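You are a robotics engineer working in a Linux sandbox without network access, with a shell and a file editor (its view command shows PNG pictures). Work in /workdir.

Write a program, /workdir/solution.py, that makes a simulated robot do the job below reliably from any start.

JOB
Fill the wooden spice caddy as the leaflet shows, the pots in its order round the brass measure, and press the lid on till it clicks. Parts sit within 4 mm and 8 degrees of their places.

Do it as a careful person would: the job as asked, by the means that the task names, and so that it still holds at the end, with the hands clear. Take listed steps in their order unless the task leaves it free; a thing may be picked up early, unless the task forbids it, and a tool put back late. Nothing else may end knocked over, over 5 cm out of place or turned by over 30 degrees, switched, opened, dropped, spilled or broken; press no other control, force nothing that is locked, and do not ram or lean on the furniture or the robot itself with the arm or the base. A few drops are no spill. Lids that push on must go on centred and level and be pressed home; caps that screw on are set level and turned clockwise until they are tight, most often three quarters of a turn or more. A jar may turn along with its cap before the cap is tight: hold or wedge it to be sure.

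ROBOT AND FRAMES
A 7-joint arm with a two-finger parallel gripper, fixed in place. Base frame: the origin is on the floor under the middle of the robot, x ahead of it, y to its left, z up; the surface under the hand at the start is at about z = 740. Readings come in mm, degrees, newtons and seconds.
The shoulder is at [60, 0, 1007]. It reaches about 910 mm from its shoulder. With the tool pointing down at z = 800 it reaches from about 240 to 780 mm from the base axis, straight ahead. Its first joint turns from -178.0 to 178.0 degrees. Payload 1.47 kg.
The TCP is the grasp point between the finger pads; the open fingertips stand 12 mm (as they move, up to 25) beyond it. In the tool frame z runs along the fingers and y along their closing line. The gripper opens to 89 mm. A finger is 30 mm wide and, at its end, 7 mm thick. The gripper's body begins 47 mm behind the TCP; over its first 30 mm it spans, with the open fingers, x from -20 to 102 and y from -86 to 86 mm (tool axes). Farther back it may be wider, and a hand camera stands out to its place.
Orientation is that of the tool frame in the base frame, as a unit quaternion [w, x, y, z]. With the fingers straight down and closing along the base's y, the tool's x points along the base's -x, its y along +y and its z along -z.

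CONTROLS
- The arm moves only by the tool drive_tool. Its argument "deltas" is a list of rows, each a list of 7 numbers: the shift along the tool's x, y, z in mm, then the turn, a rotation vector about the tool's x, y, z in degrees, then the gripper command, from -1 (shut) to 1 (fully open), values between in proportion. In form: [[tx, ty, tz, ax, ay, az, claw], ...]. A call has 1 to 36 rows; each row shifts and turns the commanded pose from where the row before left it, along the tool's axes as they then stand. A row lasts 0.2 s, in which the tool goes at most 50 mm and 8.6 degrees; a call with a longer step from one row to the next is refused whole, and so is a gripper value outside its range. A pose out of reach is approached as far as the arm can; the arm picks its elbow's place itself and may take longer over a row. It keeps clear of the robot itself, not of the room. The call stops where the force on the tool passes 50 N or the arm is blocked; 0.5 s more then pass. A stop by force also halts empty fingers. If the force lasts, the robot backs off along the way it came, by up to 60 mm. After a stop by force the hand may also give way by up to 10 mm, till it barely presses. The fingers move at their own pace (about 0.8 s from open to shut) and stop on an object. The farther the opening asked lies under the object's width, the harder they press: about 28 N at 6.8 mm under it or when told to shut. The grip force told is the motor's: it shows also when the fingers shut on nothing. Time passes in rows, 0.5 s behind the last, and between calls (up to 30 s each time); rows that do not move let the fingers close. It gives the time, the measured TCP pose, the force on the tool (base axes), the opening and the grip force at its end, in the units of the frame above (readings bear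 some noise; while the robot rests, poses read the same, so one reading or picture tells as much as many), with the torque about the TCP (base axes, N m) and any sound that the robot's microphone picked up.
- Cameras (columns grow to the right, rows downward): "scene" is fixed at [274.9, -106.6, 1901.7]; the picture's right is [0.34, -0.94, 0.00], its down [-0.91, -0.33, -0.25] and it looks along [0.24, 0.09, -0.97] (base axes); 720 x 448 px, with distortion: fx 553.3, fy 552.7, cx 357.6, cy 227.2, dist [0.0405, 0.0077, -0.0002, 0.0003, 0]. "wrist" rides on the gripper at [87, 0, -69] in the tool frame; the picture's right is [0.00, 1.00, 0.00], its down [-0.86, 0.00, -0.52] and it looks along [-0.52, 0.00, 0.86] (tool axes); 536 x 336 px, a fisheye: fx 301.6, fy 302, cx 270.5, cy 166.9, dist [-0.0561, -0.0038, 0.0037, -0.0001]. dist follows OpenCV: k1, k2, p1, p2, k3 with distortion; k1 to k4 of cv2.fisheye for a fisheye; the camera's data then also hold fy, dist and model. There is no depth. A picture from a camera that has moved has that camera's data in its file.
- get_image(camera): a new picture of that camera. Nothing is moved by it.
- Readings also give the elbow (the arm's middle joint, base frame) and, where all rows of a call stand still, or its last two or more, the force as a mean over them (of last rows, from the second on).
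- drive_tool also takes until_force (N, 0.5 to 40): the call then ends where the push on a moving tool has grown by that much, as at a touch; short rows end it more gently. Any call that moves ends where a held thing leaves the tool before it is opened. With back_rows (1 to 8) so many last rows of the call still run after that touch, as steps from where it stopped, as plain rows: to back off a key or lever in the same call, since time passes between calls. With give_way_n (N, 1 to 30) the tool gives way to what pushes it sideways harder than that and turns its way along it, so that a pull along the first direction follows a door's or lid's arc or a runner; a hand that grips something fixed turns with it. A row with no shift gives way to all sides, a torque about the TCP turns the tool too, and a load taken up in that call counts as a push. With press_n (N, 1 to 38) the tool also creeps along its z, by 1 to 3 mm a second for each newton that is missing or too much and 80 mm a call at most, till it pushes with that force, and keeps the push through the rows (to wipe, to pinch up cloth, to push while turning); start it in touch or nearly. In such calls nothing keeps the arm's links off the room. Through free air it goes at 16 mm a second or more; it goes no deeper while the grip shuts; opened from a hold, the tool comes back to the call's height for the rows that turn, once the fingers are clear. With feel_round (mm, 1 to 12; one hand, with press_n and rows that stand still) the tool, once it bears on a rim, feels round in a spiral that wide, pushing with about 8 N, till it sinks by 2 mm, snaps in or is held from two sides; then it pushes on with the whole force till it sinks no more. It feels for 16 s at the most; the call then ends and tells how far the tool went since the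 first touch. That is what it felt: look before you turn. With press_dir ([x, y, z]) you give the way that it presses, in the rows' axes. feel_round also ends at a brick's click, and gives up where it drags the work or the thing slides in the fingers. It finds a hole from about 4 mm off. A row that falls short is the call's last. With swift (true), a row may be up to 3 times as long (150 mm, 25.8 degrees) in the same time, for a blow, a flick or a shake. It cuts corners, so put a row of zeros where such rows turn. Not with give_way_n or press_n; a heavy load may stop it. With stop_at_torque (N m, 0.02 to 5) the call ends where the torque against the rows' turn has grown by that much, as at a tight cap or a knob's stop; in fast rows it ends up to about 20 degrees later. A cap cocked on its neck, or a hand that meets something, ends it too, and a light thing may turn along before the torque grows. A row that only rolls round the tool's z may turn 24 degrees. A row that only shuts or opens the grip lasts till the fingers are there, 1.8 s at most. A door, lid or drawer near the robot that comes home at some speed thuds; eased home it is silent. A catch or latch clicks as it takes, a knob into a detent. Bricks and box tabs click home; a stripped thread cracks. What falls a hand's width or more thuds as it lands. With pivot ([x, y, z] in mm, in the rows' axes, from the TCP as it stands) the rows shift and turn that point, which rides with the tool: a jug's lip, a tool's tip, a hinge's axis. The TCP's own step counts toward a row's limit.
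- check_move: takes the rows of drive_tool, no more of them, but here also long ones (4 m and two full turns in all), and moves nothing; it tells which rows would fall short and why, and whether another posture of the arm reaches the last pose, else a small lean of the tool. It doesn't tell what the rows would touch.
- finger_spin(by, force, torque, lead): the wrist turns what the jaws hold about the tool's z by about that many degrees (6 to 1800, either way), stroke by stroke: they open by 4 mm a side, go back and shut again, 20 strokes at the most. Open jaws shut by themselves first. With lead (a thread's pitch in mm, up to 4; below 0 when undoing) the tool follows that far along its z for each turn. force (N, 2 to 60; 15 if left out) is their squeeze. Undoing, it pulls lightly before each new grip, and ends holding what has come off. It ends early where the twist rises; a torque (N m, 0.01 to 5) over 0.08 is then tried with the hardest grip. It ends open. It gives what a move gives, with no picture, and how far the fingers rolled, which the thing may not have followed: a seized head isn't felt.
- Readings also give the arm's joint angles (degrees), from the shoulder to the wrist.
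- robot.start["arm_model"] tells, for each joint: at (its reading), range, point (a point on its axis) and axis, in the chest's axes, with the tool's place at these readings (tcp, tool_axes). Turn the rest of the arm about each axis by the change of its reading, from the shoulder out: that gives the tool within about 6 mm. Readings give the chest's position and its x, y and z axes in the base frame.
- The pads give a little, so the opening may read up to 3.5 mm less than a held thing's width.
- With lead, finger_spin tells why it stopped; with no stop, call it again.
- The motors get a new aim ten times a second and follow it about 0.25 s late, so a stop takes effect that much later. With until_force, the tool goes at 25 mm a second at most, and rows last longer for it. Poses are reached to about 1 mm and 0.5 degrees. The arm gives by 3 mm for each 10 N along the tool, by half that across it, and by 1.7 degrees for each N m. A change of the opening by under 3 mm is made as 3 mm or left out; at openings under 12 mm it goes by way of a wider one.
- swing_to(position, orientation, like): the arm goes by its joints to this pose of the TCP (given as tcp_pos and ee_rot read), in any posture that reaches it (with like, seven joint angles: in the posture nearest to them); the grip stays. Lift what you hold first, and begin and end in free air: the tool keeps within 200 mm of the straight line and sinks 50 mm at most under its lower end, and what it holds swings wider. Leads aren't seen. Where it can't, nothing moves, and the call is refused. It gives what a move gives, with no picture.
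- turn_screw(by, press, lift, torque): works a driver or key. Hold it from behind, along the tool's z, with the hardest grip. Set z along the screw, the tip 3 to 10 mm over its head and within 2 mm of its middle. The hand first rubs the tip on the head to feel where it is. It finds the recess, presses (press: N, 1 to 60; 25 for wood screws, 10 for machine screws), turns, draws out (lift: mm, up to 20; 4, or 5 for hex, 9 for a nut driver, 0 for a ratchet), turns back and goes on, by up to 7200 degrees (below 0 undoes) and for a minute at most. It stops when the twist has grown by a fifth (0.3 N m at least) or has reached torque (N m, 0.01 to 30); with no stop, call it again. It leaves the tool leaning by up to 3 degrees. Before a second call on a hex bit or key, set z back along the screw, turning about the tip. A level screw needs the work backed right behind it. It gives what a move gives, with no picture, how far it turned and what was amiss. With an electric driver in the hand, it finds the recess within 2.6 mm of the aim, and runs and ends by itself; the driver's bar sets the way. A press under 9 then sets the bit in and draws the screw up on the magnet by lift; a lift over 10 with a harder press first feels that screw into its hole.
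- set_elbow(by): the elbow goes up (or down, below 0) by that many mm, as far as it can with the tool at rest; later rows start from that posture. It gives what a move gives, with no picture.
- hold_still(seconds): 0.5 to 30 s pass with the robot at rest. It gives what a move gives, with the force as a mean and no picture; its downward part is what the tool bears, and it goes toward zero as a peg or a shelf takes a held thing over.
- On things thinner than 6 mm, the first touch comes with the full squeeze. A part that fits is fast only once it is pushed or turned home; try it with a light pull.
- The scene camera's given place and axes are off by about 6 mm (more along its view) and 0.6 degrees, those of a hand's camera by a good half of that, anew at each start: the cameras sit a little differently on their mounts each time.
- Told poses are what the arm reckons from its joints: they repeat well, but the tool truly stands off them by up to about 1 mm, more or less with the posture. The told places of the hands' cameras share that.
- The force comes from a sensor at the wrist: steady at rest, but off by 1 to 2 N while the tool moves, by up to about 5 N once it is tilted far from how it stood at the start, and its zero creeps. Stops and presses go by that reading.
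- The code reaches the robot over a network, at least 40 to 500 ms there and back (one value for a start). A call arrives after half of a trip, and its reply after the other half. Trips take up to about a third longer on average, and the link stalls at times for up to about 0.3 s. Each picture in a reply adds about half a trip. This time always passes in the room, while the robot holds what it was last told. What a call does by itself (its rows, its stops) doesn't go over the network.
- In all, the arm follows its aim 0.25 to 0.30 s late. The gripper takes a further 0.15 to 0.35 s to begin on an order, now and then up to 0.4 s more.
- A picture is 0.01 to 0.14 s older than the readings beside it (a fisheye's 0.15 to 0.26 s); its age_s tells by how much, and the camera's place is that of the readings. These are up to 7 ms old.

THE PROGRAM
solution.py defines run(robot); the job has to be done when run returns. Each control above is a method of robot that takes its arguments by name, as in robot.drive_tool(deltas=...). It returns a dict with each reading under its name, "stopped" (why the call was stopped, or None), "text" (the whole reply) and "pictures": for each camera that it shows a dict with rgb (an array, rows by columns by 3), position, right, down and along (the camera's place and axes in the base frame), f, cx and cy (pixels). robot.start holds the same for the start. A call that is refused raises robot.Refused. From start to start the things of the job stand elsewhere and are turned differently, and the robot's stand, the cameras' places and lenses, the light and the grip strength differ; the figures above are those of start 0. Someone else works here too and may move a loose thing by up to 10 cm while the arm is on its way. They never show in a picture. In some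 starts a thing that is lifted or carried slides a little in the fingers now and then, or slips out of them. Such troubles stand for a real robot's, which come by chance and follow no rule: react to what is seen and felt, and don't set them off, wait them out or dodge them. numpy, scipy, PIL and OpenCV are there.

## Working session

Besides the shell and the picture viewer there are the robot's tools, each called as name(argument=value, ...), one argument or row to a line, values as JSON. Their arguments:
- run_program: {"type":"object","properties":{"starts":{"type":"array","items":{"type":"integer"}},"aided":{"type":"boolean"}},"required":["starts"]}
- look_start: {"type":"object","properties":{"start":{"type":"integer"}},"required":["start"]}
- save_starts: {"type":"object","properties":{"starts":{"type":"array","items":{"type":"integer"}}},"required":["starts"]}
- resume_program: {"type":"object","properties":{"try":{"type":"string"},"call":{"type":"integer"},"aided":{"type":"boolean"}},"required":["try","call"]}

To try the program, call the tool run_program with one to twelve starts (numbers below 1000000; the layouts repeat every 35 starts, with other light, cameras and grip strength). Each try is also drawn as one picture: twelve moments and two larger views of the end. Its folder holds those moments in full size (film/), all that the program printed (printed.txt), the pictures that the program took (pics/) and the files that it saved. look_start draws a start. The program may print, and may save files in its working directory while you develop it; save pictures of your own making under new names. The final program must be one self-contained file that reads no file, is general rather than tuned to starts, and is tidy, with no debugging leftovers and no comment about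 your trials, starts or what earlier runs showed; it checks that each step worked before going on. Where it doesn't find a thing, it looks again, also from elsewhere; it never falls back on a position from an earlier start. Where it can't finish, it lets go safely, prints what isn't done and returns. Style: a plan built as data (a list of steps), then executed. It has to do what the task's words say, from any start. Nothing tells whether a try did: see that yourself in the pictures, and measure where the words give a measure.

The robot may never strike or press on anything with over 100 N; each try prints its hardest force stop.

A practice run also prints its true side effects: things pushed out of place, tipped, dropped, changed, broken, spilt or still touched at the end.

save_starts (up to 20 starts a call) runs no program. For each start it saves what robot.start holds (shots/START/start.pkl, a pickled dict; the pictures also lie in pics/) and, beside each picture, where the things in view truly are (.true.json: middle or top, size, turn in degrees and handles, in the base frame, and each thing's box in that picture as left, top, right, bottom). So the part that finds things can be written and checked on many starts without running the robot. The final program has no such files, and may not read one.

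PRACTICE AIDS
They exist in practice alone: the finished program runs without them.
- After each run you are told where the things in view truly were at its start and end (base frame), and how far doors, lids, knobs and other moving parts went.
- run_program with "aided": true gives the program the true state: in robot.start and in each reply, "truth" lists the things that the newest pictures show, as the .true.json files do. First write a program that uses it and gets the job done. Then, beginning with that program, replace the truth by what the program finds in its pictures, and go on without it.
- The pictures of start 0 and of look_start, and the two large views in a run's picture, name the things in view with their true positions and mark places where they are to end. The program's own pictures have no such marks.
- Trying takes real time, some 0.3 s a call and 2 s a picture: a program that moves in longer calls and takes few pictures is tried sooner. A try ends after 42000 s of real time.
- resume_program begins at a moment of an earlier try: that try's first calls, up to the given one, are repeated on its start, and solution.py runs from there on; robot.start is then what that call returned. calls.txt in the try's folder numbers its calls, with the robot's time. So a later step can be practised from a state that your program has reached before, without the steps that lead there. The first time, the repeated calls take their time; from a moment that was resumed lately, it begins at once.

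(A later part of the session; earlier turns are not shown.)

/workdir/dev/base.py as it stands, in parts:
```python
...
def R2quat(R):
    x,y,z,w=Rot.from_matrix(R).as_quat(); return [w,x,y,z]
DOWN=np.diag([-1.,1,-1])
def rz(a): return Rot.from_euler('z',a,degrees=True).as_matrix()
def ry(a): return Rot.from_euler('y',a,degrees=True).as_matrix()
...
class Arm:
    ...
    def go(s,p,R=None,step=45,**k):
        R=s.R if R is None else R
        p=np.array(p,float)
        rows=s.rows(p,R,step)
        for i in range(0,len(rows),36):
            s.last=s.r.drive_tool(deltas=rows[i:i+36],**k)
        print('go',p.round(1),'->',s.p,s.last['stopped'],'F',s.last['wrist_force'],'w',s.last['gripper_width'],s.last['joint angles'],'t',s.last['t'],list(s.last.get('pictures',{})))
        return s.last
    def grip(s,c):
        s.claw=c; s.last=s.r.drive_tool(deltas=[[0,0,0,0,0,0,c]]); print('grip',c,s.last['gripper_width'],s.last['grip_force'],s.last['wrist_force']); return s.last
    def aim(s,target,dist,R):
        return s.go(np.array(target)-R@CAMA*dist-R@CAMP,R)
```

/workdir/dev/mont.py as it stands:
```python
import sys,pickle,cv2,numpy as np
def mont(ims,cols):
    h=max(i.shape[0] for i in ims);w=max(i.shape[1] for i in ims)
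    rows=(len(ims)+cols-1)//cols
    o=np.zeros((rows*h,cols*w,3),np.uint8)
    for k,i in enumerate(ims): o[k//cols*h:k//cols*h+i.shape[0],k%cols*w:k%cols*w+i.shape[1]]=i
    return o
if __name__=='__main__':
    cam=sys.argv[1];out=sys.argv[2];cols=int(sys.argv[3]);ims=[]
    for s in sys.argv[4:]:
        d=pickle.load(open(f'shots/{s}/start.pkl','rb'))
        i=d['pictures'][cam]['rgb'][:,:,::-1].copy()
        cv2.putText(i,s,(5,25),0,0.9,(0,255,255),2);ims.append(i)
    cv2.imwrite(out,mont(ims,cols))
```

View /workdir/viz/a.png

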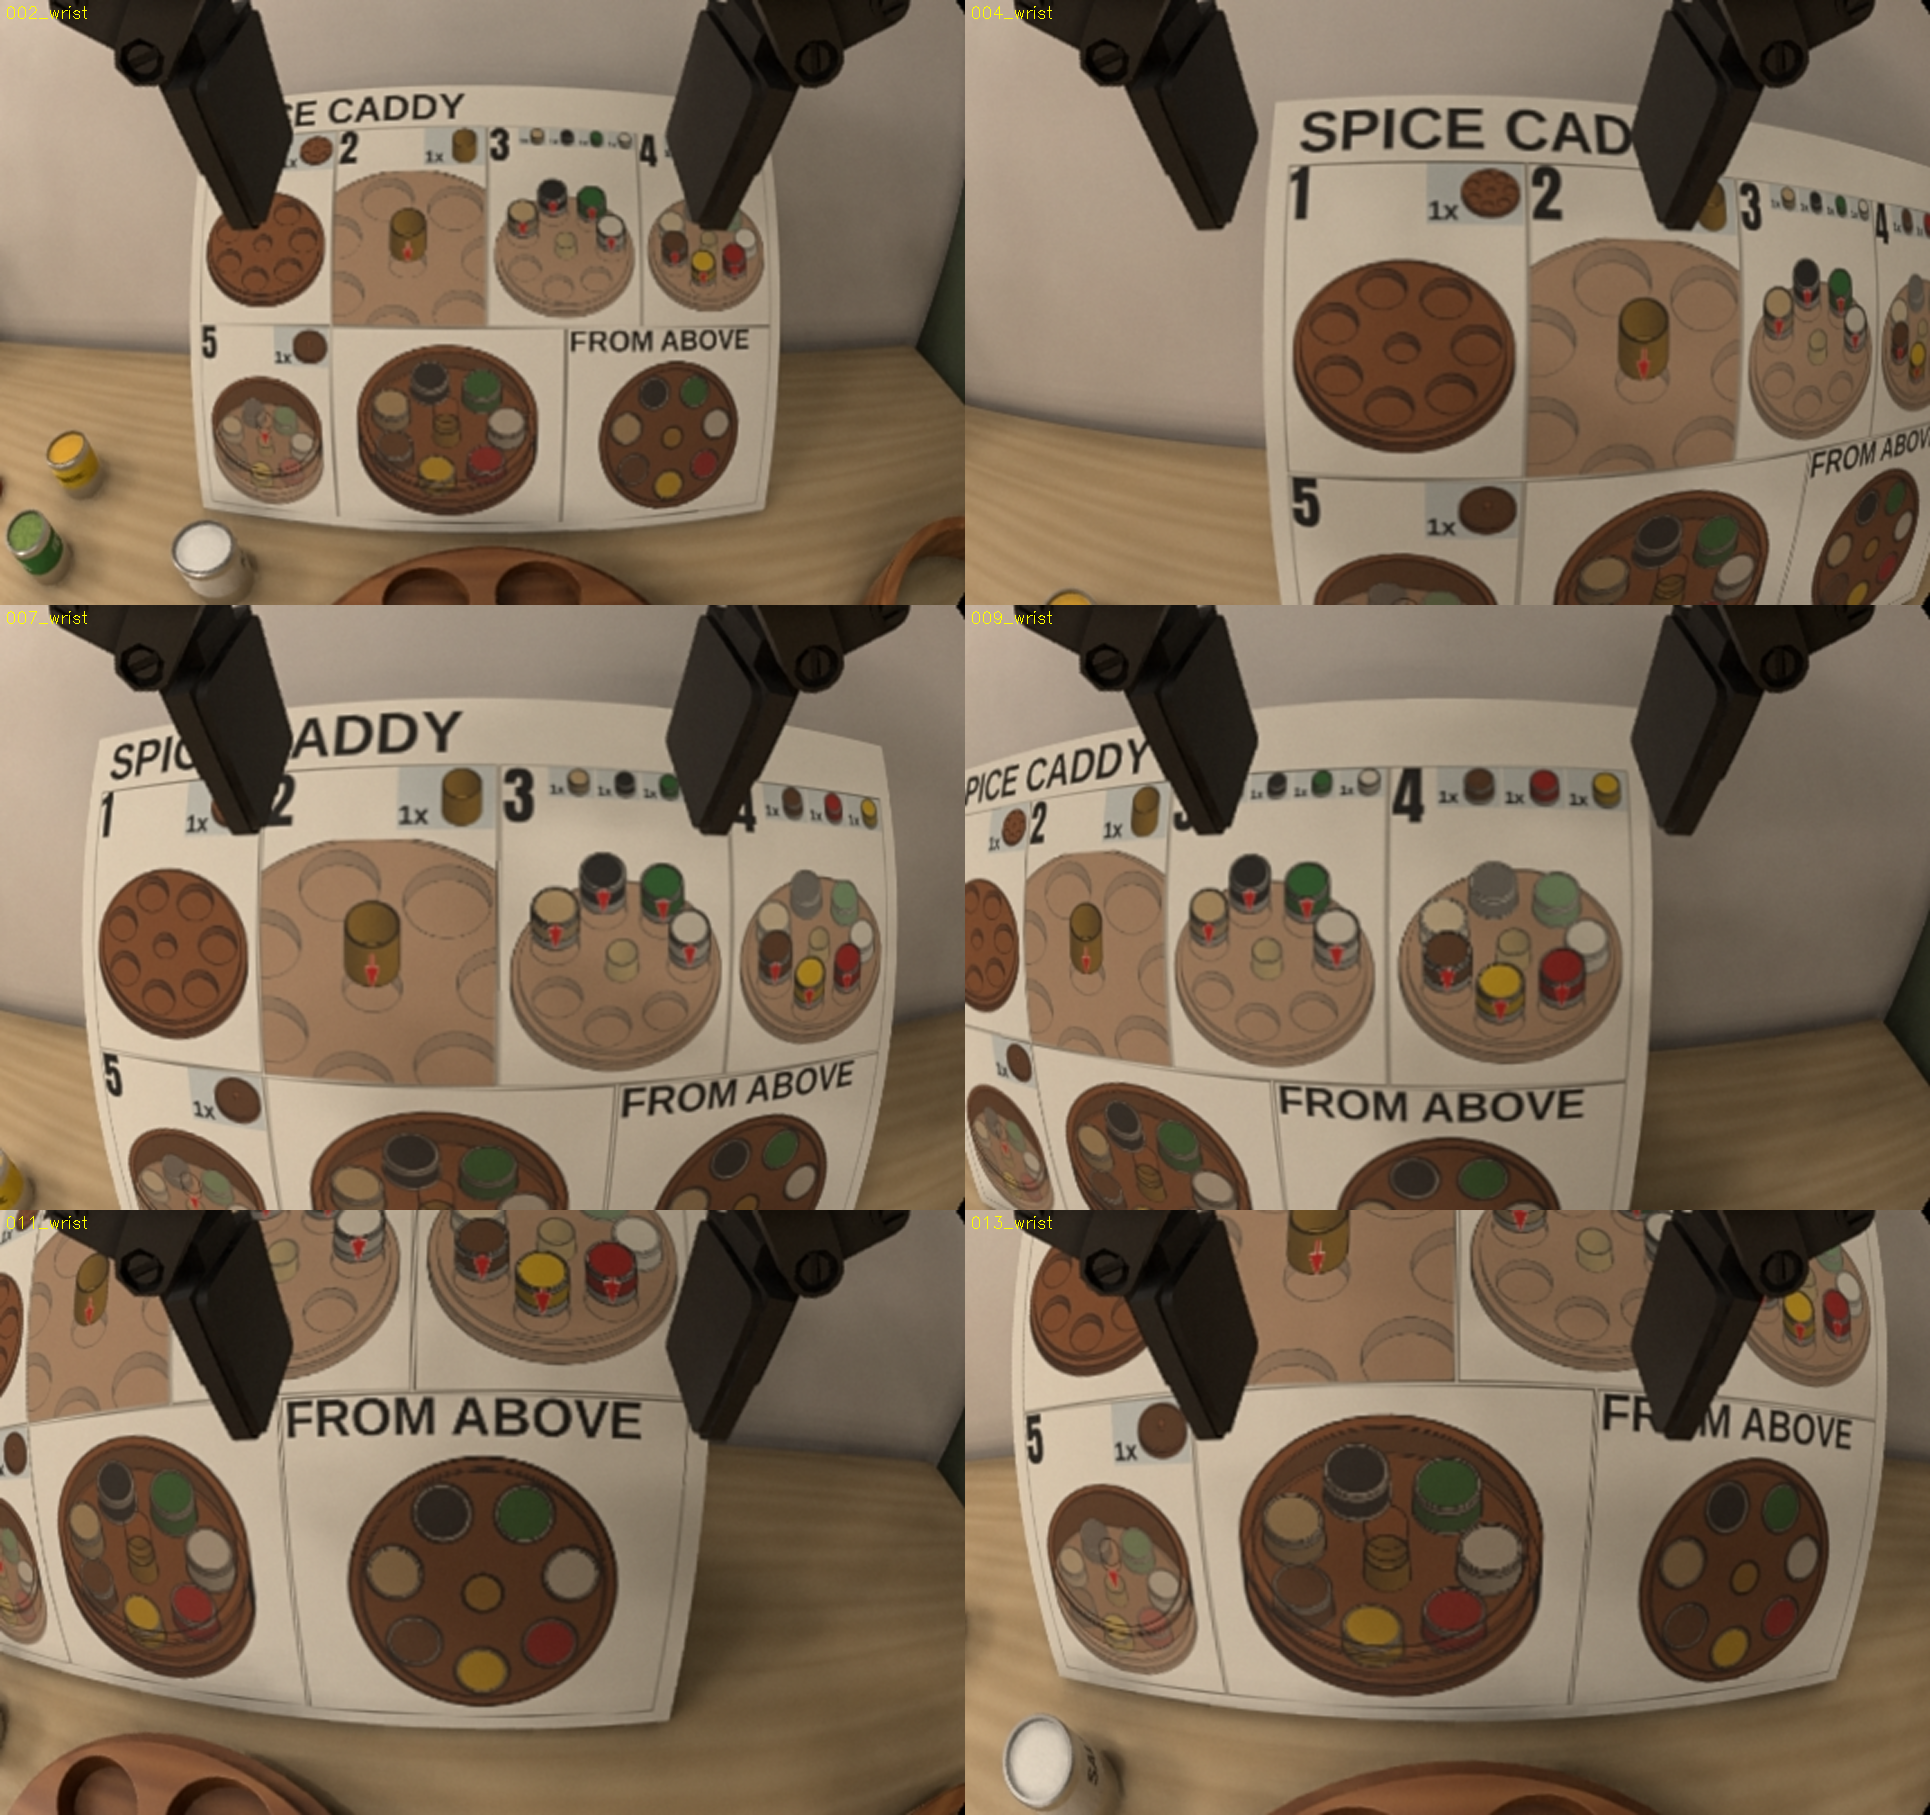

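View /workdir/viz/b.png

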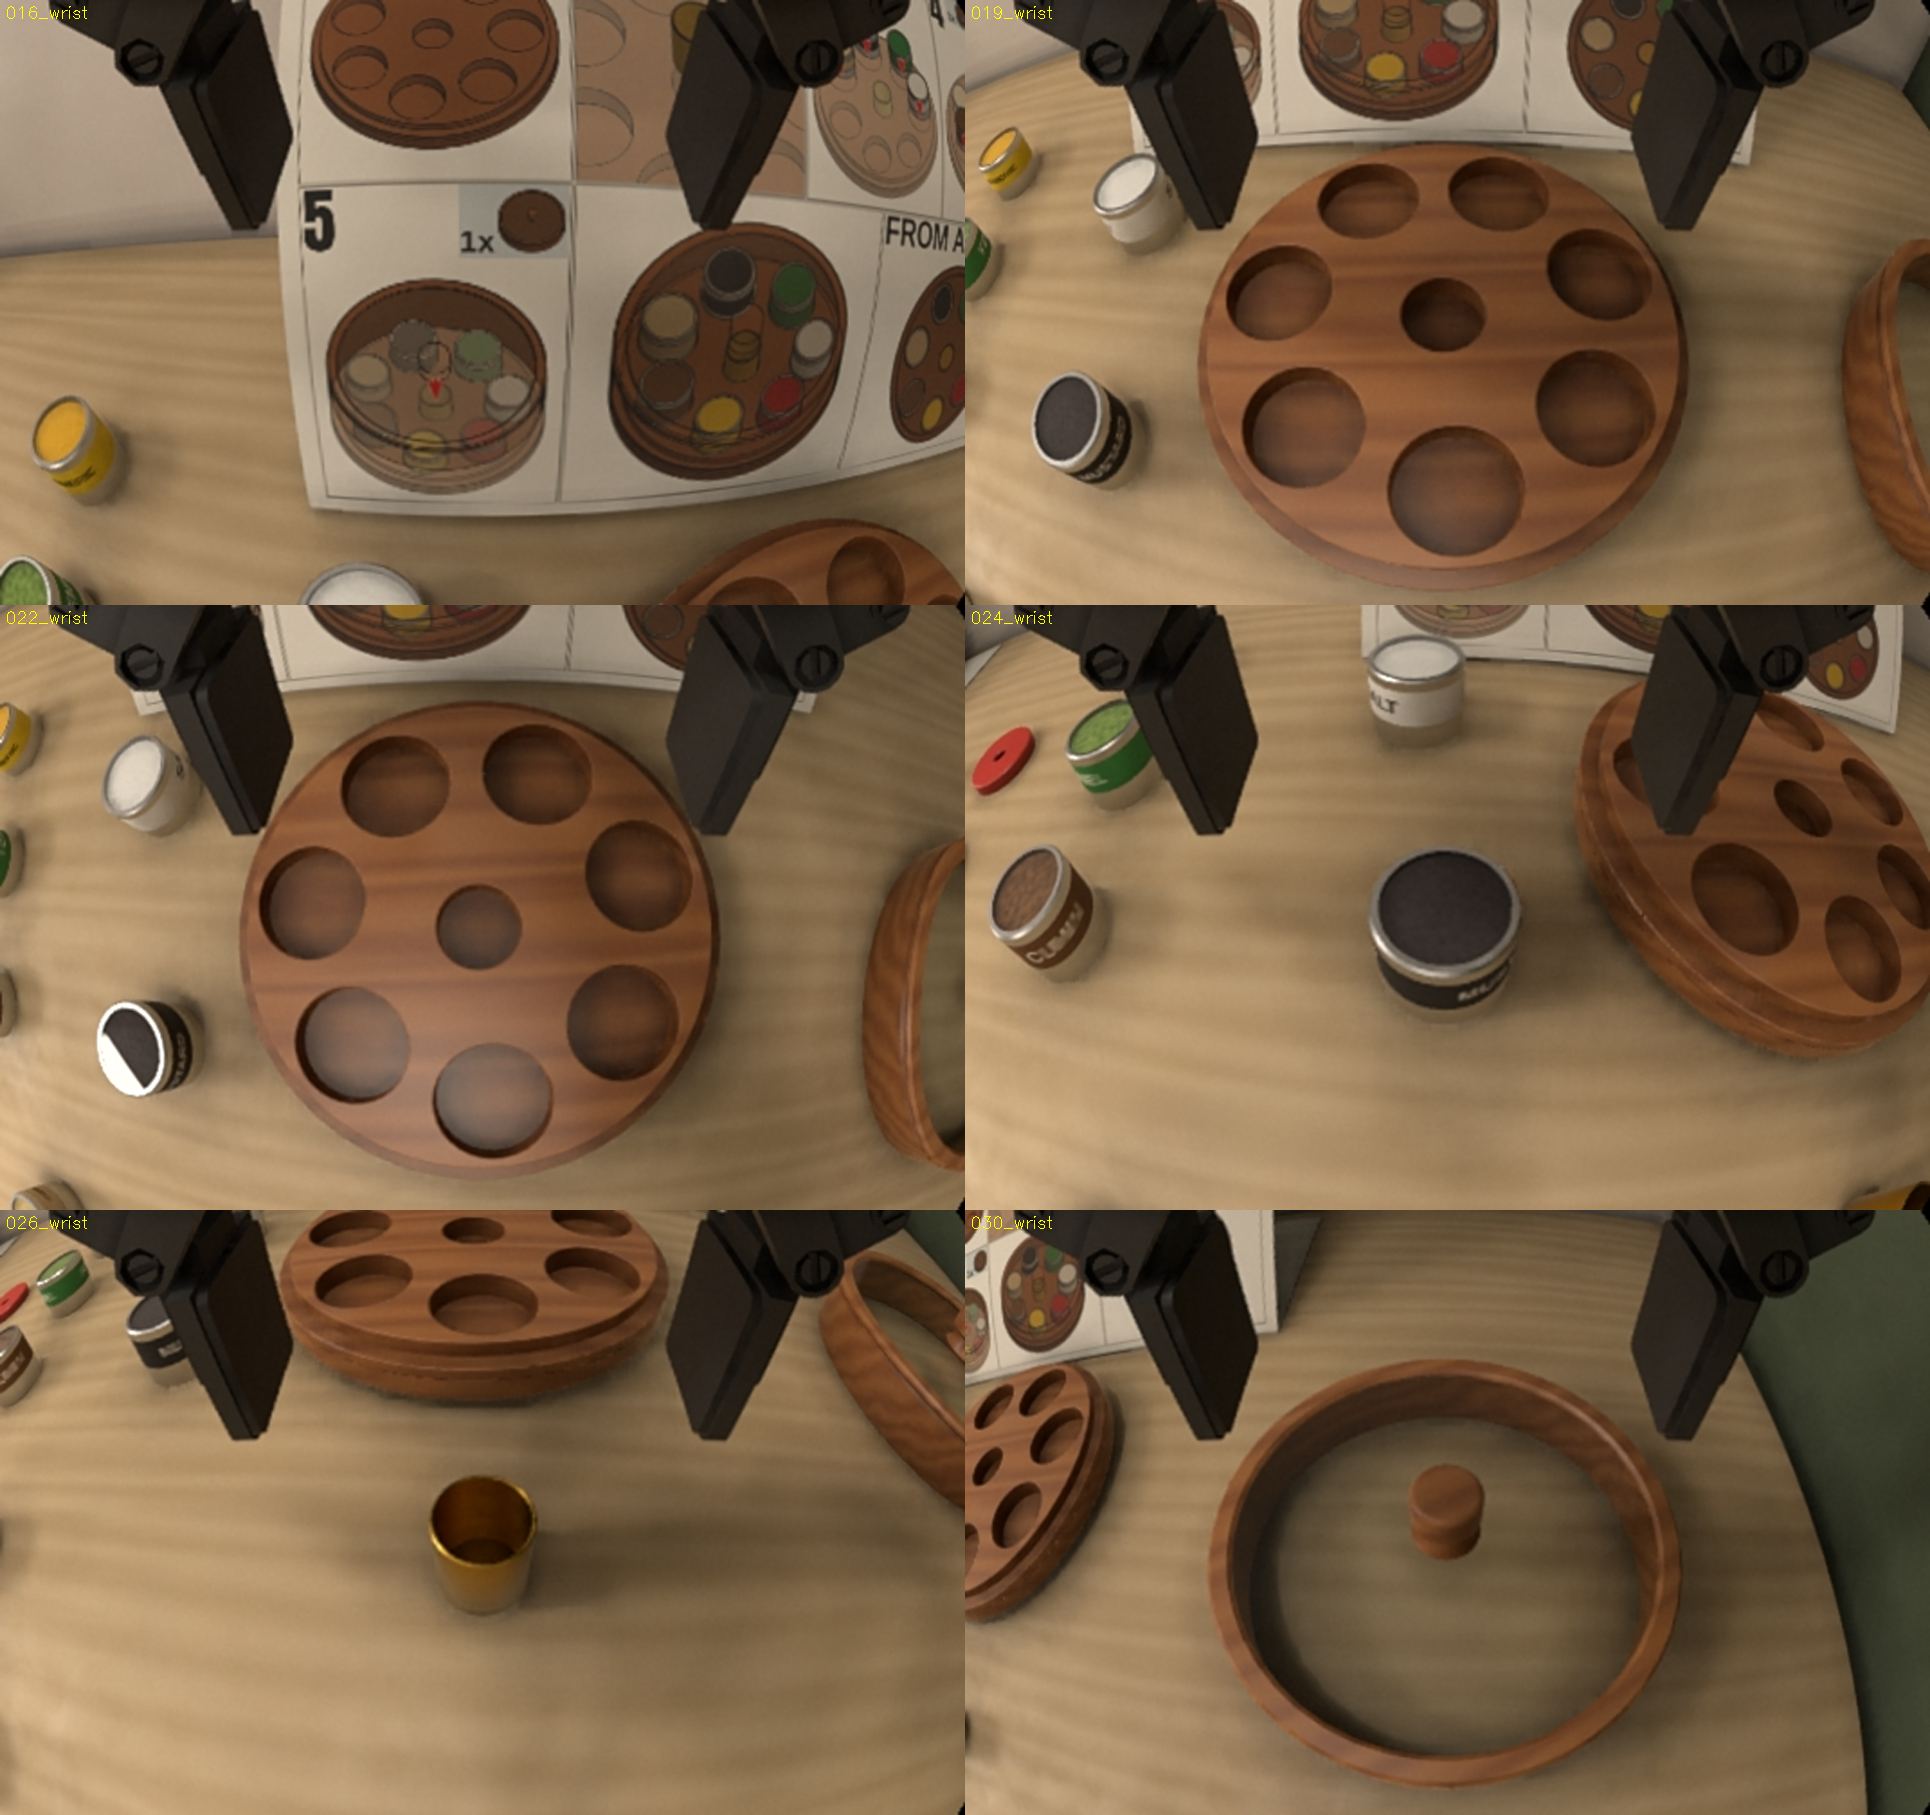

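```bash
cd /workdir
cat > dev/geo.py <<'E'
import sys,pickle,numpy as np,cv2
sys.path.insert(0,'dev')
from scipy.optimize import least_squares
from scipy.ndimage import map_coordinates,gaussian_filter
from scipy.spatial.transform import Rotation as Rot
def camR(c): 
    M=np.array([c['right'],c['down'],c['along']]).T
    u,s,v=np.linalg.svd(M); return u@v
def project(c,P,off=np.zeros(6)):
    R=camR(c); p=c['position']+R@off[:3]; R=R@Rot.from_rotvec(np.radians(off[3:])).as_matrix()
    q=(P-p)@R
    d=c['dist']
    if c['model']=='fisheye':
        r=np.hypot(q[...,0],q[...,1])+1e-9; th=np.arctan2(r,q[...,2]); t2=th*th
        s=th*(1+t2*(d[0]+t2*(d[1]+t2*(d[2]+t2*d[3]))))/r
        x,y=q[...,0]*s,q[...,1]*s
    else:
        x,y=q[...,0]/q[...,2],q[...,1]/q[...,2]; r2=x*x+y*y; k=1+r2*(d[0]+r2*(d[1]+r2*d[4]))
        x,y=x*k+2*d[2]*x*y+d[3]*(r2+2*x*x),y*k+d[2]*(r2+2*y*y)+2*d[3]*x*y
    return np.stack([c['f']*x+c['cx'],c['fy']*y+c['cy']],-1)
def rect(c,cen,z,half,res,off=np.zeros(6)):
    g=np.arange(-half,half,res); Y,X=np.meshgrid(cen[1]-g,cen[0]-g)
    uv=project(c,np.stack([X,Y,np.full_like(X,z)],-1),off).astype(np.float32)
    return cv2.remap(c['rgb'],uv[...,0],uv[...,1],cv2.INTER_CUBIC)
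E
cat > dev/t1.py <<'E'
from geo import *
log=pickle.load(open('runs/004_start0/explore0.pkl','rb'))
cs=[l['pictures']['wrist'] for l in log]
print(log[7]['truth'])
def circ(c,r,z,n=60):
    a=np.arange(n)*2*np.pi/n; u=np.stack([np.cos(a),np.sin(a),0*a],-1)
    return np.array([c[0],c[1],z])+r*u,u
def edges(c,P,u,off,w=4):
    s=np.arange(-w,w+.01,.2)
    uv=project(c,P[:,None]+u[:,None]*s[None,:,None],off)
    g=np.log(c['rgb'].astype(float).sum(2)+20)
    v=map_coordinates(g,[uv[...,1],uv[...,0]],order=3)
    d=gaussian_filter(v,(0,2),order=(0,1))
    k=d.argmax(1); ok=(k>0)&(k<len(s)-1)&(d.max(1)>0.004)
    return uv[np.arange(len(P)),k],ok
def model(x):
    cx,cy,yaw,R,r,r0=x[:6]
    L=[circ((cx+R*np.cos(yaw+i*2*np.pi/7),cy+R*np.sin(yaw+i*2*np.pi/7)),r,774) for i in range(7)]+[circ((cx,cy),r0,774)]
    return np.vstack([l[0] for l in L]),np.vstack([l[1] for l in L])
x=np.r_[646,-7,np.radians(184),72,24,17,np.zeros(6)]
use=[cs[7],cs[8]]
for it in range(6):
    P,u=model(x); E=[edges(c,P,u,x[6:],6 if it<2 else 2.5) for c in use]
    def res(x):
        P,u=model(x); o=[]
        for c,(e,ok) in zip(use,E):
            a=project(c,P,x[6:]); t=project(c,P+np.cross([0,0,1],u)*.1,x[6:])-a; n=np.stack([-t[:,1],t[:,0]],1); n/=np.linalg.norm(n,axis=1)[:,None]
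            o.append(((e-a)*n).sum(1)[ok])
        return np.r_[np.concatenate(o),x[6:9]/3,x[9:]/.3,(x[:2]-[646,-7])*2]
    r=least_squares(res,x,loss='soft_l1',f_scale=.3); x=r.x
    print(x.round(2),np.median(abs(r.fun)),len(r.fun))
off=x[6:]
from mont import mont
ims=[rect(cs[8],x[:2],774,120,.4,off),rect(cs[11],(588,-334),790,120,.4,off),rect(cs[9],(587,157),782,60,.2,off),rect(cs[10],(459,-11),780,60,.2,off)]
for i in ims:
    for k in range(0,600,50): cv2.line(i,(k,295),(k,305),(0,255,255),1);cv2.line(i,(295,k),(305,k),(0,255,255),1)
cv2.imwrite('viz/a.png',mont(ims,2)[:,:,::-1])
E
python3 dev/t1.py
```

```text
[{'name': 'round wooden spice caddy', 'centre': [646.0, -7.0, 757.0], 'size': [218.0, 218.0, 34.0], 'yaw': -86.0, 'tilt': 0, 'foot_top_z': [740.0, 774.0]}, {'name': 'yellow turmeric pot', 'centre': [786.0, 342.0, 761.0], 'size': [46.0, 46.0, 42.0], 'yaw': 13.0, 'tilt': 0, 'foot_top_z': [740.0, 782.0]}, {'name': 'red chilli pot', 'centre': [347.0, 250.0, 761.0], 'size': [46.0, 46.0, 42.0], 'yaw': -86.0, 'tilt': 0, 'foot_top_z': [740.0, 782.0]}, {'name': 'white salt pot', 'centre': [724.0, 170.0, 761.0], 'size': [46.0, 46.0, 42.0], 'yaw': -53.0, 'tilt': 0, 'foot_top_z': [740.0, 782.0]}, {'name': 'green fennel pot', 'centre': [692.0, 329.0, 761.0], 'size': [46.0, 46.0, 42.0], 'yaw': -34.0, 'tilt': 0, 'foot_top_z': [740.0, 782.0]}, {'name': 'black mustard pot', 'centre': [587.0, 157.0, 761.0], 'size': [46.0, 46.0, 42.0], 'yaw': 62.0, 'tilt': 0, 'foot_top_z': [740.0, 782.0]}, {'name': 'beige coriander pot', 'centre': [455.0, 273.0, 761.0], 'size': [46.0, 46.0, 42.0], 'yaw': 22.0, 'tilt': 0, 'foot_top_z': [740.0, 782.0]}, {'name': 'brown cumin pot', 'centre': [594.0, 326.0, 761.0], 'size': [46.0, 46.0, 42.0], 'yaw': -131.0, 'tilt': 0, 'foot_top_z': [740.0, 782.0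]}, {'name': 'brass measure', 'centre': [459.0, -11.0, 760.0], 'size': [32.0, 32.0, 40.0], 'yaw': -170.0, 'tilt': 0, 'foot_top_z': [740.0, 780.0]}, {'name': 'wooden window lid', 'centre': [588.0, -334.0, 777.0], 'size': [217.0, 217.0, 74.0], 'yaw': -59.0, 'tilt': 0, 'foot_top_z': [740.0, 814.0]}, {'name': 'spice caddy leaflet', 'centre': [877.0, -5.0, 873.0], 'size': [420.0, 193.0, 265.0], 'yaw': -91.0, 'tilt': 0, 'foot_top_z': [740.0, 1005.0]}]
[ 6.3144e+02 -6.9500e+00  3.2200e+00  1.1785e+02  3.9170e+01  2.7360e+01
  9.6000e-01 -6.4200e+00 -1.4424e+02 -2.2000e-01  2.0000e-02 -5.0000e-01] 0.6325768556885699 962
[ 6.2899e+02 -6.9200e+00  3.2100e+00  1.2545e+02  4.2220e+01  2.9880e+01
 -2.0000e-02 -1.1160e+01 -1.6830e+02 -7.4000e-01  1.5000e-01  3.3000e-01] 0.7099157503241778 968
[ 6.2891e+02 -6.9200e+00  3.2100e+00  1.2763e+02  4.2960e+01  3.0370e+01
  3.0000e-02 -1.1170e+01 -1.7492e+02 -7.4000e-01  1.4000e-01  3.4000e-01] 0.6947495108834721 968
[ 6.2893e+02 -6.9200e+00  3.2100e+00  1.2750e+02  4.2930e+01  3.0350e+01
  6.0000e-02 -1.1230e+01 -1.7455e+02 -7.5000e-01  1.4000e-01  3.5000e-01] 0.6973974554488419 968
[ 6.2890e+02 -6.9300e+00  3.2100e+00  1.2777e+02  4.3010e+01  3.0410e+01
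  9.0000e-02 -1.1250e+01 -1.7536e+02 -7.5000e-01  1.3000e-01  3.5000e-01] 0.6900242185582728 968
[ 6.2891e+02 -6.9300e+00  3.2100e+00  1.2768e+02  4.2990e+01  3.0380e+01
  1.0000e-01 -1.1260e+01 -1.7510e+02 -7.5000e-01  1.3000e-01  3.6000e-01] 0.6924827386715262 968
```

View /workdir/viz/a.png

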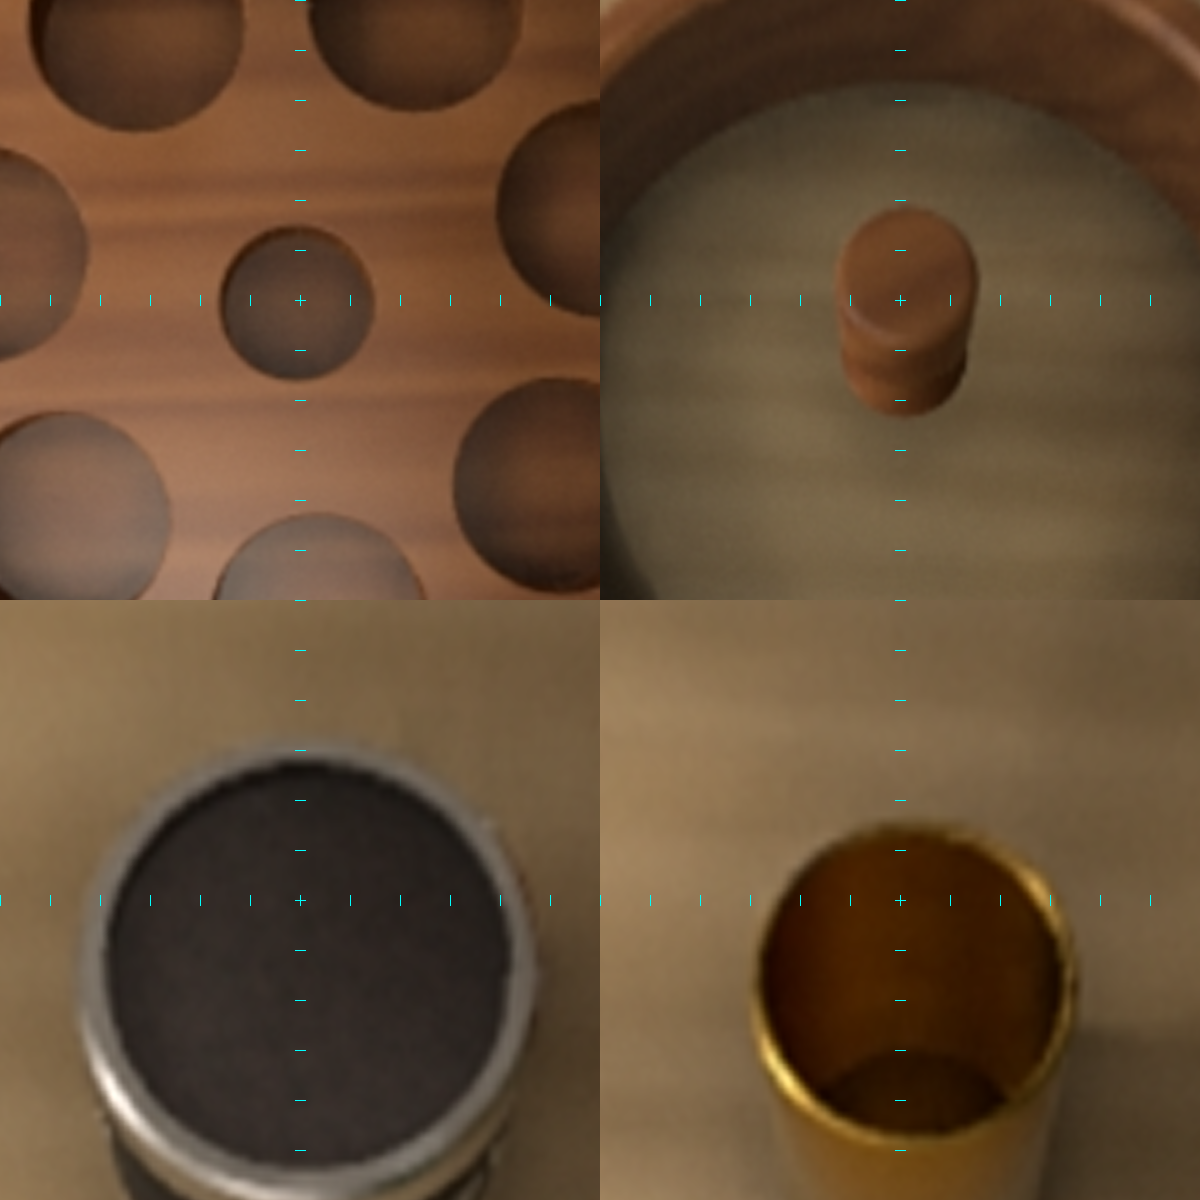

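```bash
cd /workdir; cat > dev/t2.py <<'E'
from geo import *
log=pickle.load(open('runs/004_start0/explore0.pkl','rb'))
cs=[l['pictures']['wrist'] for l in log]
from mont import mont
ims=[rect(cs[8],(646,-7),774,120,.4),rect(cs[11],(588,-334),790,120,.4),rect(cs[9],(587,157),782,60,.2),rect(cs[10],(459,-11),780,60,.2),rect(cs[7],(646,-7),774,120,.4),rect(cs[11],(588,-334),814,60,.2)]
for i in ims:
    for k in range(0,600,50): cv2.line(i,(k,295),(k,305),(0,255,255),1);cv2.line(i,(295,k),(305,k),(0,255,255),1)
cv2.imwrite('viz/a.png',mont(ims,3)[:,:,::-1])
E
python3 dev/t2.py
```

```text
(no output)
```

View /workdir/viz/a.png

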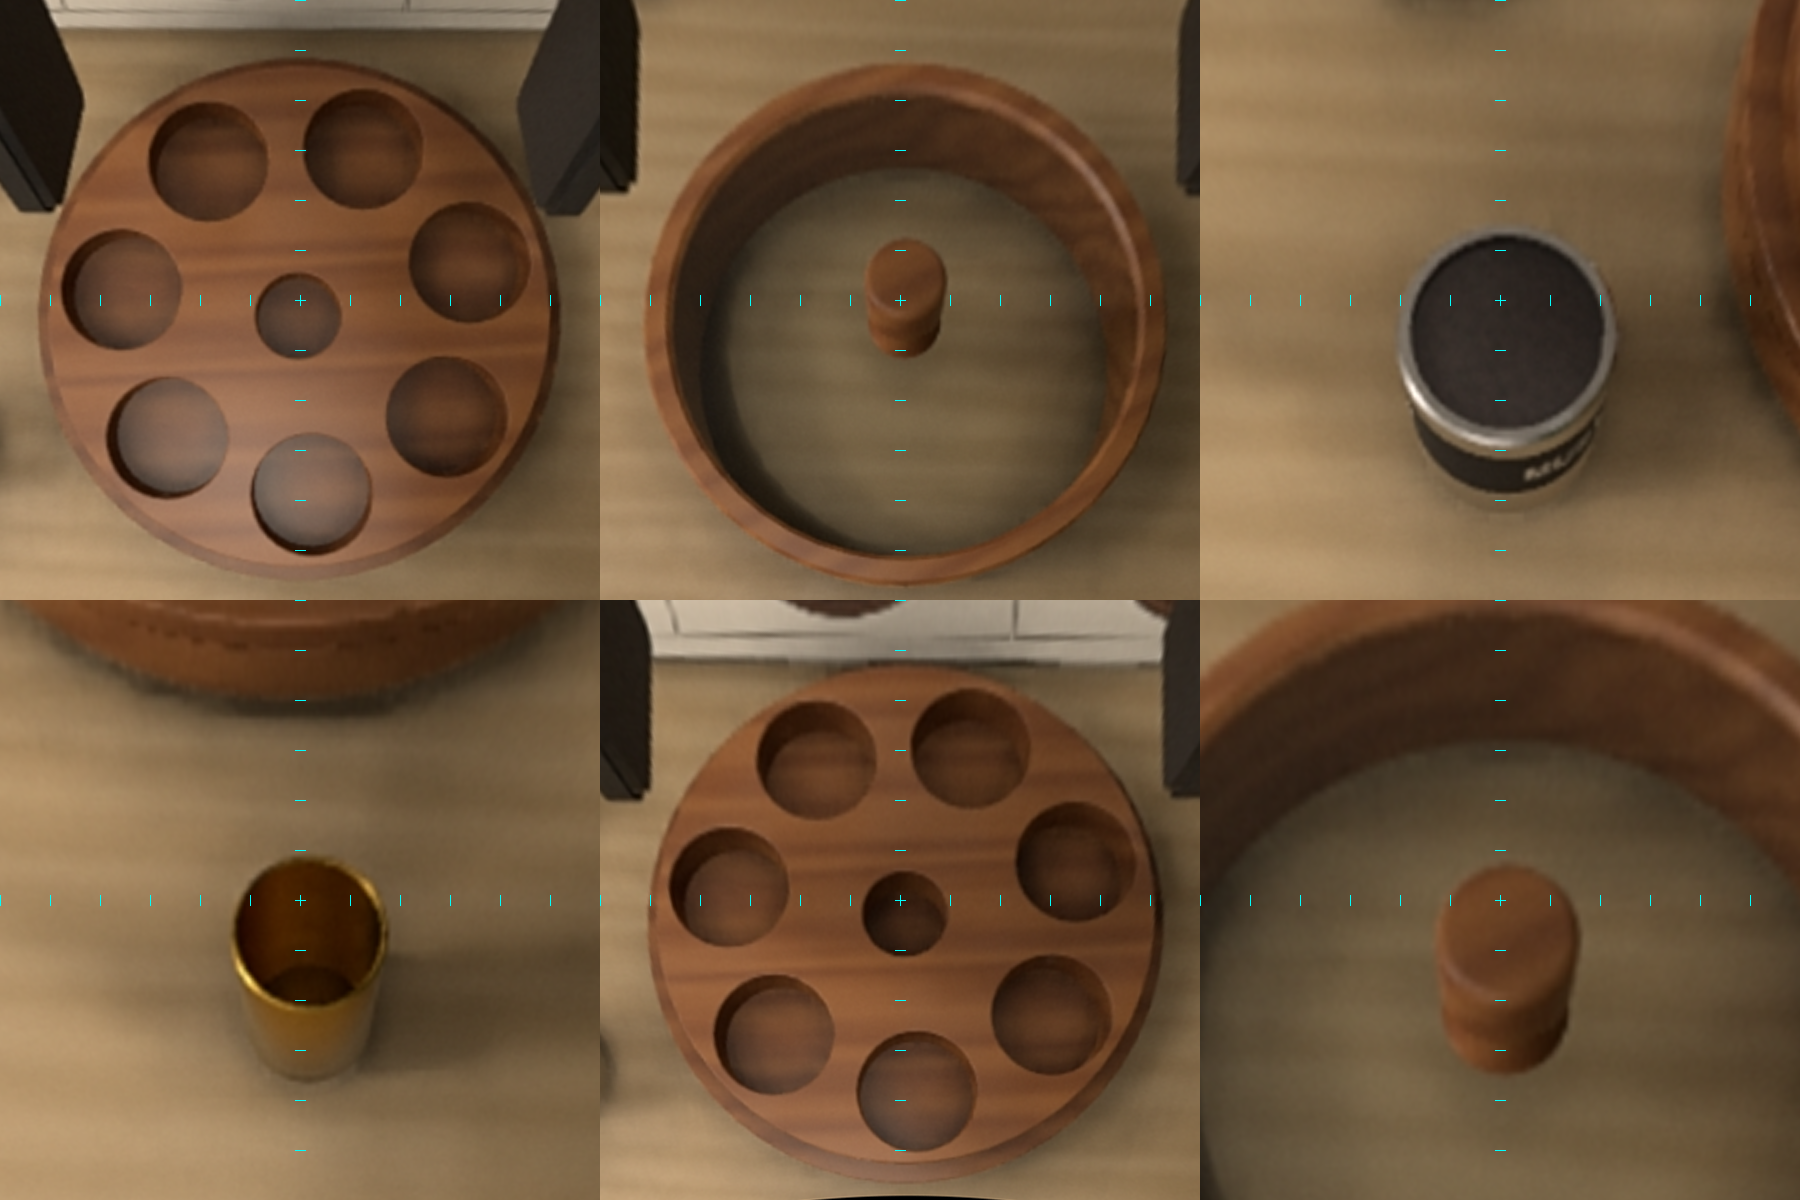

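```bash
cd /workdir; cat >> dev/base.py <<'E'
class Kin:
    def __init__(s,start):
        m=start['arm_model']; s.at=np.radians(m['at']); s.lim=np.radians(m['range'])
        s.pt=np.array(m['point'])+start['chest position']; s.ax=np.array(m['axis']); s.ax/=np.linalg.norm(s.ax,axis=1)[:,None]
        s.p0=np.array(m['tcp'])+start['chest position']; s.R0=np.array(m['tool_axes']).T
    def fk(s,q):
        Rs=Rot.from_rotvec(s.ax*(q-s.at)[:,None]).as_matrix()
        R=np.eye(3);t=np.zeros(3);A=[];P=[]
        for i in range(7):
            A.append(R@s.ax[i]);P.append(R@s.pt[i]+t)
            t=t+R@(s.pt[i]-Rs[i]@s.pt[i]);R=R@Rs[i]
        p=R@s.p0+t;A=np.array(A);P=np.array(P)
        return p,R@s.R0,np.vstack([np.cross(A,p-P).T/300,A.T])
    def ik(s,p,R,q0):
        q=np.array(q0,float)
        for it in range(100):
            p1,R1,J=s.fk(q)
            e=np.r_[(p-p1)/300,Rot.from_matrix(R@R1.T).as_rotvec()]
            if np.abs(e).max()<1e-3: return q
            dq=J.T@np.linalg.solve(J@J.T+1e-3*np.eye(6),e)
            q=np.clip(q+dq*min(1,.3/np.abs(dq).max()),s.lim[:,0],s.lim[:,1])
        return None
E
cat dev/base.py > solution.py; cat >> solution.py <<'E'
np.set_printoptions(suppress=True,precision=1,linewidth=200)
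def run(robot):
    a=Arm(robot); K=Kin(robot.start)
    log=[]
    def shot(c='wrist'):
        r=robot.get_image(camera=c); r['state']=a.last; log.append(r); return r
    T={t['name'].split()[-1 if 'pot' not in t['name'] else 0]:np.array(t['centre']) for t in robot.start['truth']}
    c=T['caddy']+[0,0,17]
    p=np.array([450,0,1000.]);R=rz(90)@DOWN
    q=K.ik(p,R,np.radians([0,0,0,90,0,90,90])); print(np.degrees(q))
    a.last=robot.swing_to(position=list(p),orientation=R2quat(R),like=list(np.degrees(q))); print(a.last['text'])
    for y in(90,135,180,225,270,315):
        a.aim(c,260,rz(y)@DOWN); shot()
    a.go([450,0,1000],rz(270)@DOWN)
    a.go([450,0,1000],rz(180)@DOWN)
    print(robot.check_move(deltas=[[420,0,200,0,0,0,1]])['text'])
    r=robot.check_move(deltas=[[20,0,20,0,0,0,1]]); print(r)
    a.go([550,300,900],rz(28)@ry(-30)@rz(180)@DOWN)
    a.go([800,300,900]); a.go([850,310,880]);a.go([880,320,850],rz(21)@ry(-55)@rz(180)@DOWN)
    a.go([450,0,1000],rz(180)@DOWN)
    a.go([400,-400,950],rz(-50)@ry(-30)@rz(180)@DOWN)
    a.go([600,-600,900],rz(-50)@ry(-55)@rz(180)@DOWN)
    a.go([450,0,1000],rz(180)@DOWN)
    a.go([330,200,900],rz(180)@DOWN)
    a.go([330,-200,900],rz(180)@DOWN)
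    sc=robot.start['pictures']['scene']
    p=sc['position']+sc['along']*420; print(p)
    az=np.degrees(np.arctan2(sc['along'][1],sc['along'][0]))
    a.go([450,0,1000],rz(180)@DOWN)
    for y,cl in((180,1),(180,0),(180,-1),(270,0)):
        a.go(p,rz(az+y)@DOWN); a.grip(cl); shot('scene'); shot()
    pickle.dump(log,open('explore.pkl','wb'))
E
```

```text
(no output)
```

run_program(
  starts=[30],
  aided=true,
)

```text
start 30: the program ran to its end; ended at 68 s after 44 calls; force stops 0; side effects: none; picture: runs/005_start30/film.png
truly, at the start (base frame, mm): round wooden spice caddy middle [624.0, -69.0, 757.0], turned -167.0 degrees; yellow turmeric pot middle [751.0, 334.0, 761.0], turned -46.0 degrees; red chilli pot middle [707.0, 169.0, 761.0], turned -4.0 degrees; white salt pot middle [467.0, 183.0, 761.0], turned -92.0 degrees; green fennel pot middle [635.0, 288.0, 761.0], turned 82.0 degrees; black mustard pot middle [852.0, 244.0, 761.0], turned -46.0 degrees; beige coriander pot middle [622.0, 126.0, 761.0], turned -88.0 degrees; brown cumin pot middle [367.0, 67.0, 761.0], turned -110.0 degrees; brass measure middle [534.0, 126.0, 760.0], turned -157.0 degrees; wooden window lid middle [594.0, -380.0, 777.0], turned 159.0 degrees
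truly, at the end (base frame, mm): round wooden spice caddy middle [624.0, -69.0, 757.0], turned -167.0 degrees; yellow turmeric pot middle [751.0, 334.0, 761.0], turned -46.0 degrees; red chilli pot middle [707.0, 169.0, 761.0], turned -4.0 degrees; white salt pot middle [467.0, 183.0, 761.0], turned -92.0 degrees; green fennel pot middle [635.0, 288.0, 761.0], turned 82.0 degrees; black mustard pot middle [852.0, 244.0, 761.0], turned -46.0 degrees; beige coriander pot middle [622.0, 126.0, 761.0], turned -88.0 degrees; brown cumin pot middle [367.0, 67.0, 761.0], turned -110.0 degrees; brass measure middle [534.0, 126.0, 760.0], turned -157.0 degrees; wooden window lid middle [594.0, -380.0, 777.0], turned 159.0 degrees; blue guide ring middle [545.0, 430.0, 745.0], turned -134.0 degrees; white studded wheel middle [555.0, 520.0, 747.0], turned 107.0 degrees; white studded wheel middle [635.0, 430.0, 747.0], turned 141.0 degrees
40.0, 782.0]}, {'name': 'brass measure', 'centre': [534.0, 126.0, 760.0], 'size': [32.0, 32.0, 40.0], 'yaw': -157.0, 'tilt': 0, 'foot_top_z': [740.0, 780.0]}, {'name': 'wooden window lid', 'centre': [594.0, -380.0, 777.0], 'size': [217.0, 217.0, 74.0], 'yaw': 159.0, 'tilt': 0, 'foot_top_z': [740.0, 814.0]}], 'pictures': {}}
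go [550. 300. 900.] -> [550.1 299.5 900.1] None F [0.0, 0.5, 0.9] w 88.8 [-95.3, -17.5, 128.7, 127.0, 34.7, 14.5, -21.4] t 25.4 []
go [800. 300. 900.] -> [799.  301.9 900.4] None F [0.2, 0.1, 1.0] w 88.8 [-139.4, -58.8, 143.5, 57.7, 45.5, 44.8, -26.6] t 27.3 []
go [850. 310. 880.] -> [836.1 306.4 884.8] None F [0.2, -0.7, 0.6] w 88.8 [-153.3, -77.7, 144.9, 20.9, 42.3, 56.0, -16.2] t 28.4 []
go [880. 320. 850.] -> [880.  320.3 851.3] None F [0.3, 0.2, 1.4] w 88.8 [-147.0, -80.7, 151.0, 36.8, 56.1, 13.4, -27.6] t 30.1 []
go [ 450.    0. 1000.] -> [ 451.4   -1.1 1000. ] None F [0.1, -0.1, -0.2] w 88.8 [-60.7, -28.5, 51.4, 127.4, 23.0, 72.4, -20.2] t 34.2 []
go [ 400. -400.  950.] -> [ 399.5 -401.2  950.3] None F [-0.1, -0.5, -0.3] w 88.8 [-91.0, -5.0, 41.7, 136.6, 8.8, 17.5, -6.1] t 37.1 []
go [ 600. -600.  900.] -> [ 600.9 -597.8  898.4] None F [0.0, -0.7, -0.3] w 88.8 [-52.7, 50.8, -0.6, 76.5, -55.5, -3.4, 53.9] t 39.4 []
go [ 450.    0. 1000.] -> [448.4  -1.1 996.8] None F [0.0, 0.1, -0.2] w 88.8 [-62.4, -30.6, 52.6, 128.3, 24.9, 72.5, -21.6] t 42.9 []
go [330. 200. 900.] -> [328.8 200.1 900.1] None F [0.2, 0.0, 0.0] w 88.8 [-15.8, -32.6, 50.2, 148.0, 29.1, 58.1, 12.6] t 45.3 []
go [ 330. -200.  900.] -> [ 329.1 -199.1  897.9] None F [0.0, 0.0, -0.2] w 88.8 [-37.6, -21.1, 0.9, 149.9, 0.7, 51.2, -37.1] t 48.6 []
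[ 454.1  360.2 1150.2]
go [ 450.    0. 1000.] -> [ 450.7    0.8 1000.8] None F [0.2, 0.0, 0.1] w 88.8 [-25.9, -18.0, 23.1, 128.1, 7.6, 68.6, -6.4] t 50.5 []
go [ 454.1  360.2 1150.2] -> [ 453.4  357.7 1149.9] None F [0.0, 0.1, -0.1] w 88.8 [1.8, 22.1, 57.1, 67.6, -18.7, 99.4, 116.9] t 53.8 []
grip 1 88.8 0.1 [0.1, 0.0, -0.2]
go [ 454.1  360.2 1150.2] -> [ 453.8  360.2 1149.2] None F [0.0, -0.1, -0.2] w 88.8 [2.4, 22.5, 56.9, 67.1, -19.0, 99.5, 117.2] t 57.0 []
grip 0 43.9 0.0 [0.1, 0.0, -0.1]
go [ 454.1  360.2 1150.2] -> [ 454.9  360.3 1149.7] None F [-0.1, 0.0, -0.1] w 43.9 [3.0, 23.0, 56.7, 66.4, -19.3, 99.9, 117.2] t 60.0 []
grip -1 0.0 22.7 [0.0, 0.0, -0.2]
go [ 454.1  360.2 1150.2] -> [ 453.4  360.5 1149.9] None F [0.0, 0.1, -0.1] w 0.0 [-3.9, 30.0, 73.5, 65.6, -29.5, 103.3, 33.0] t 65.9 []
grip 0 44.9 0.1 [-0.1, 0.1, -0.1]
```

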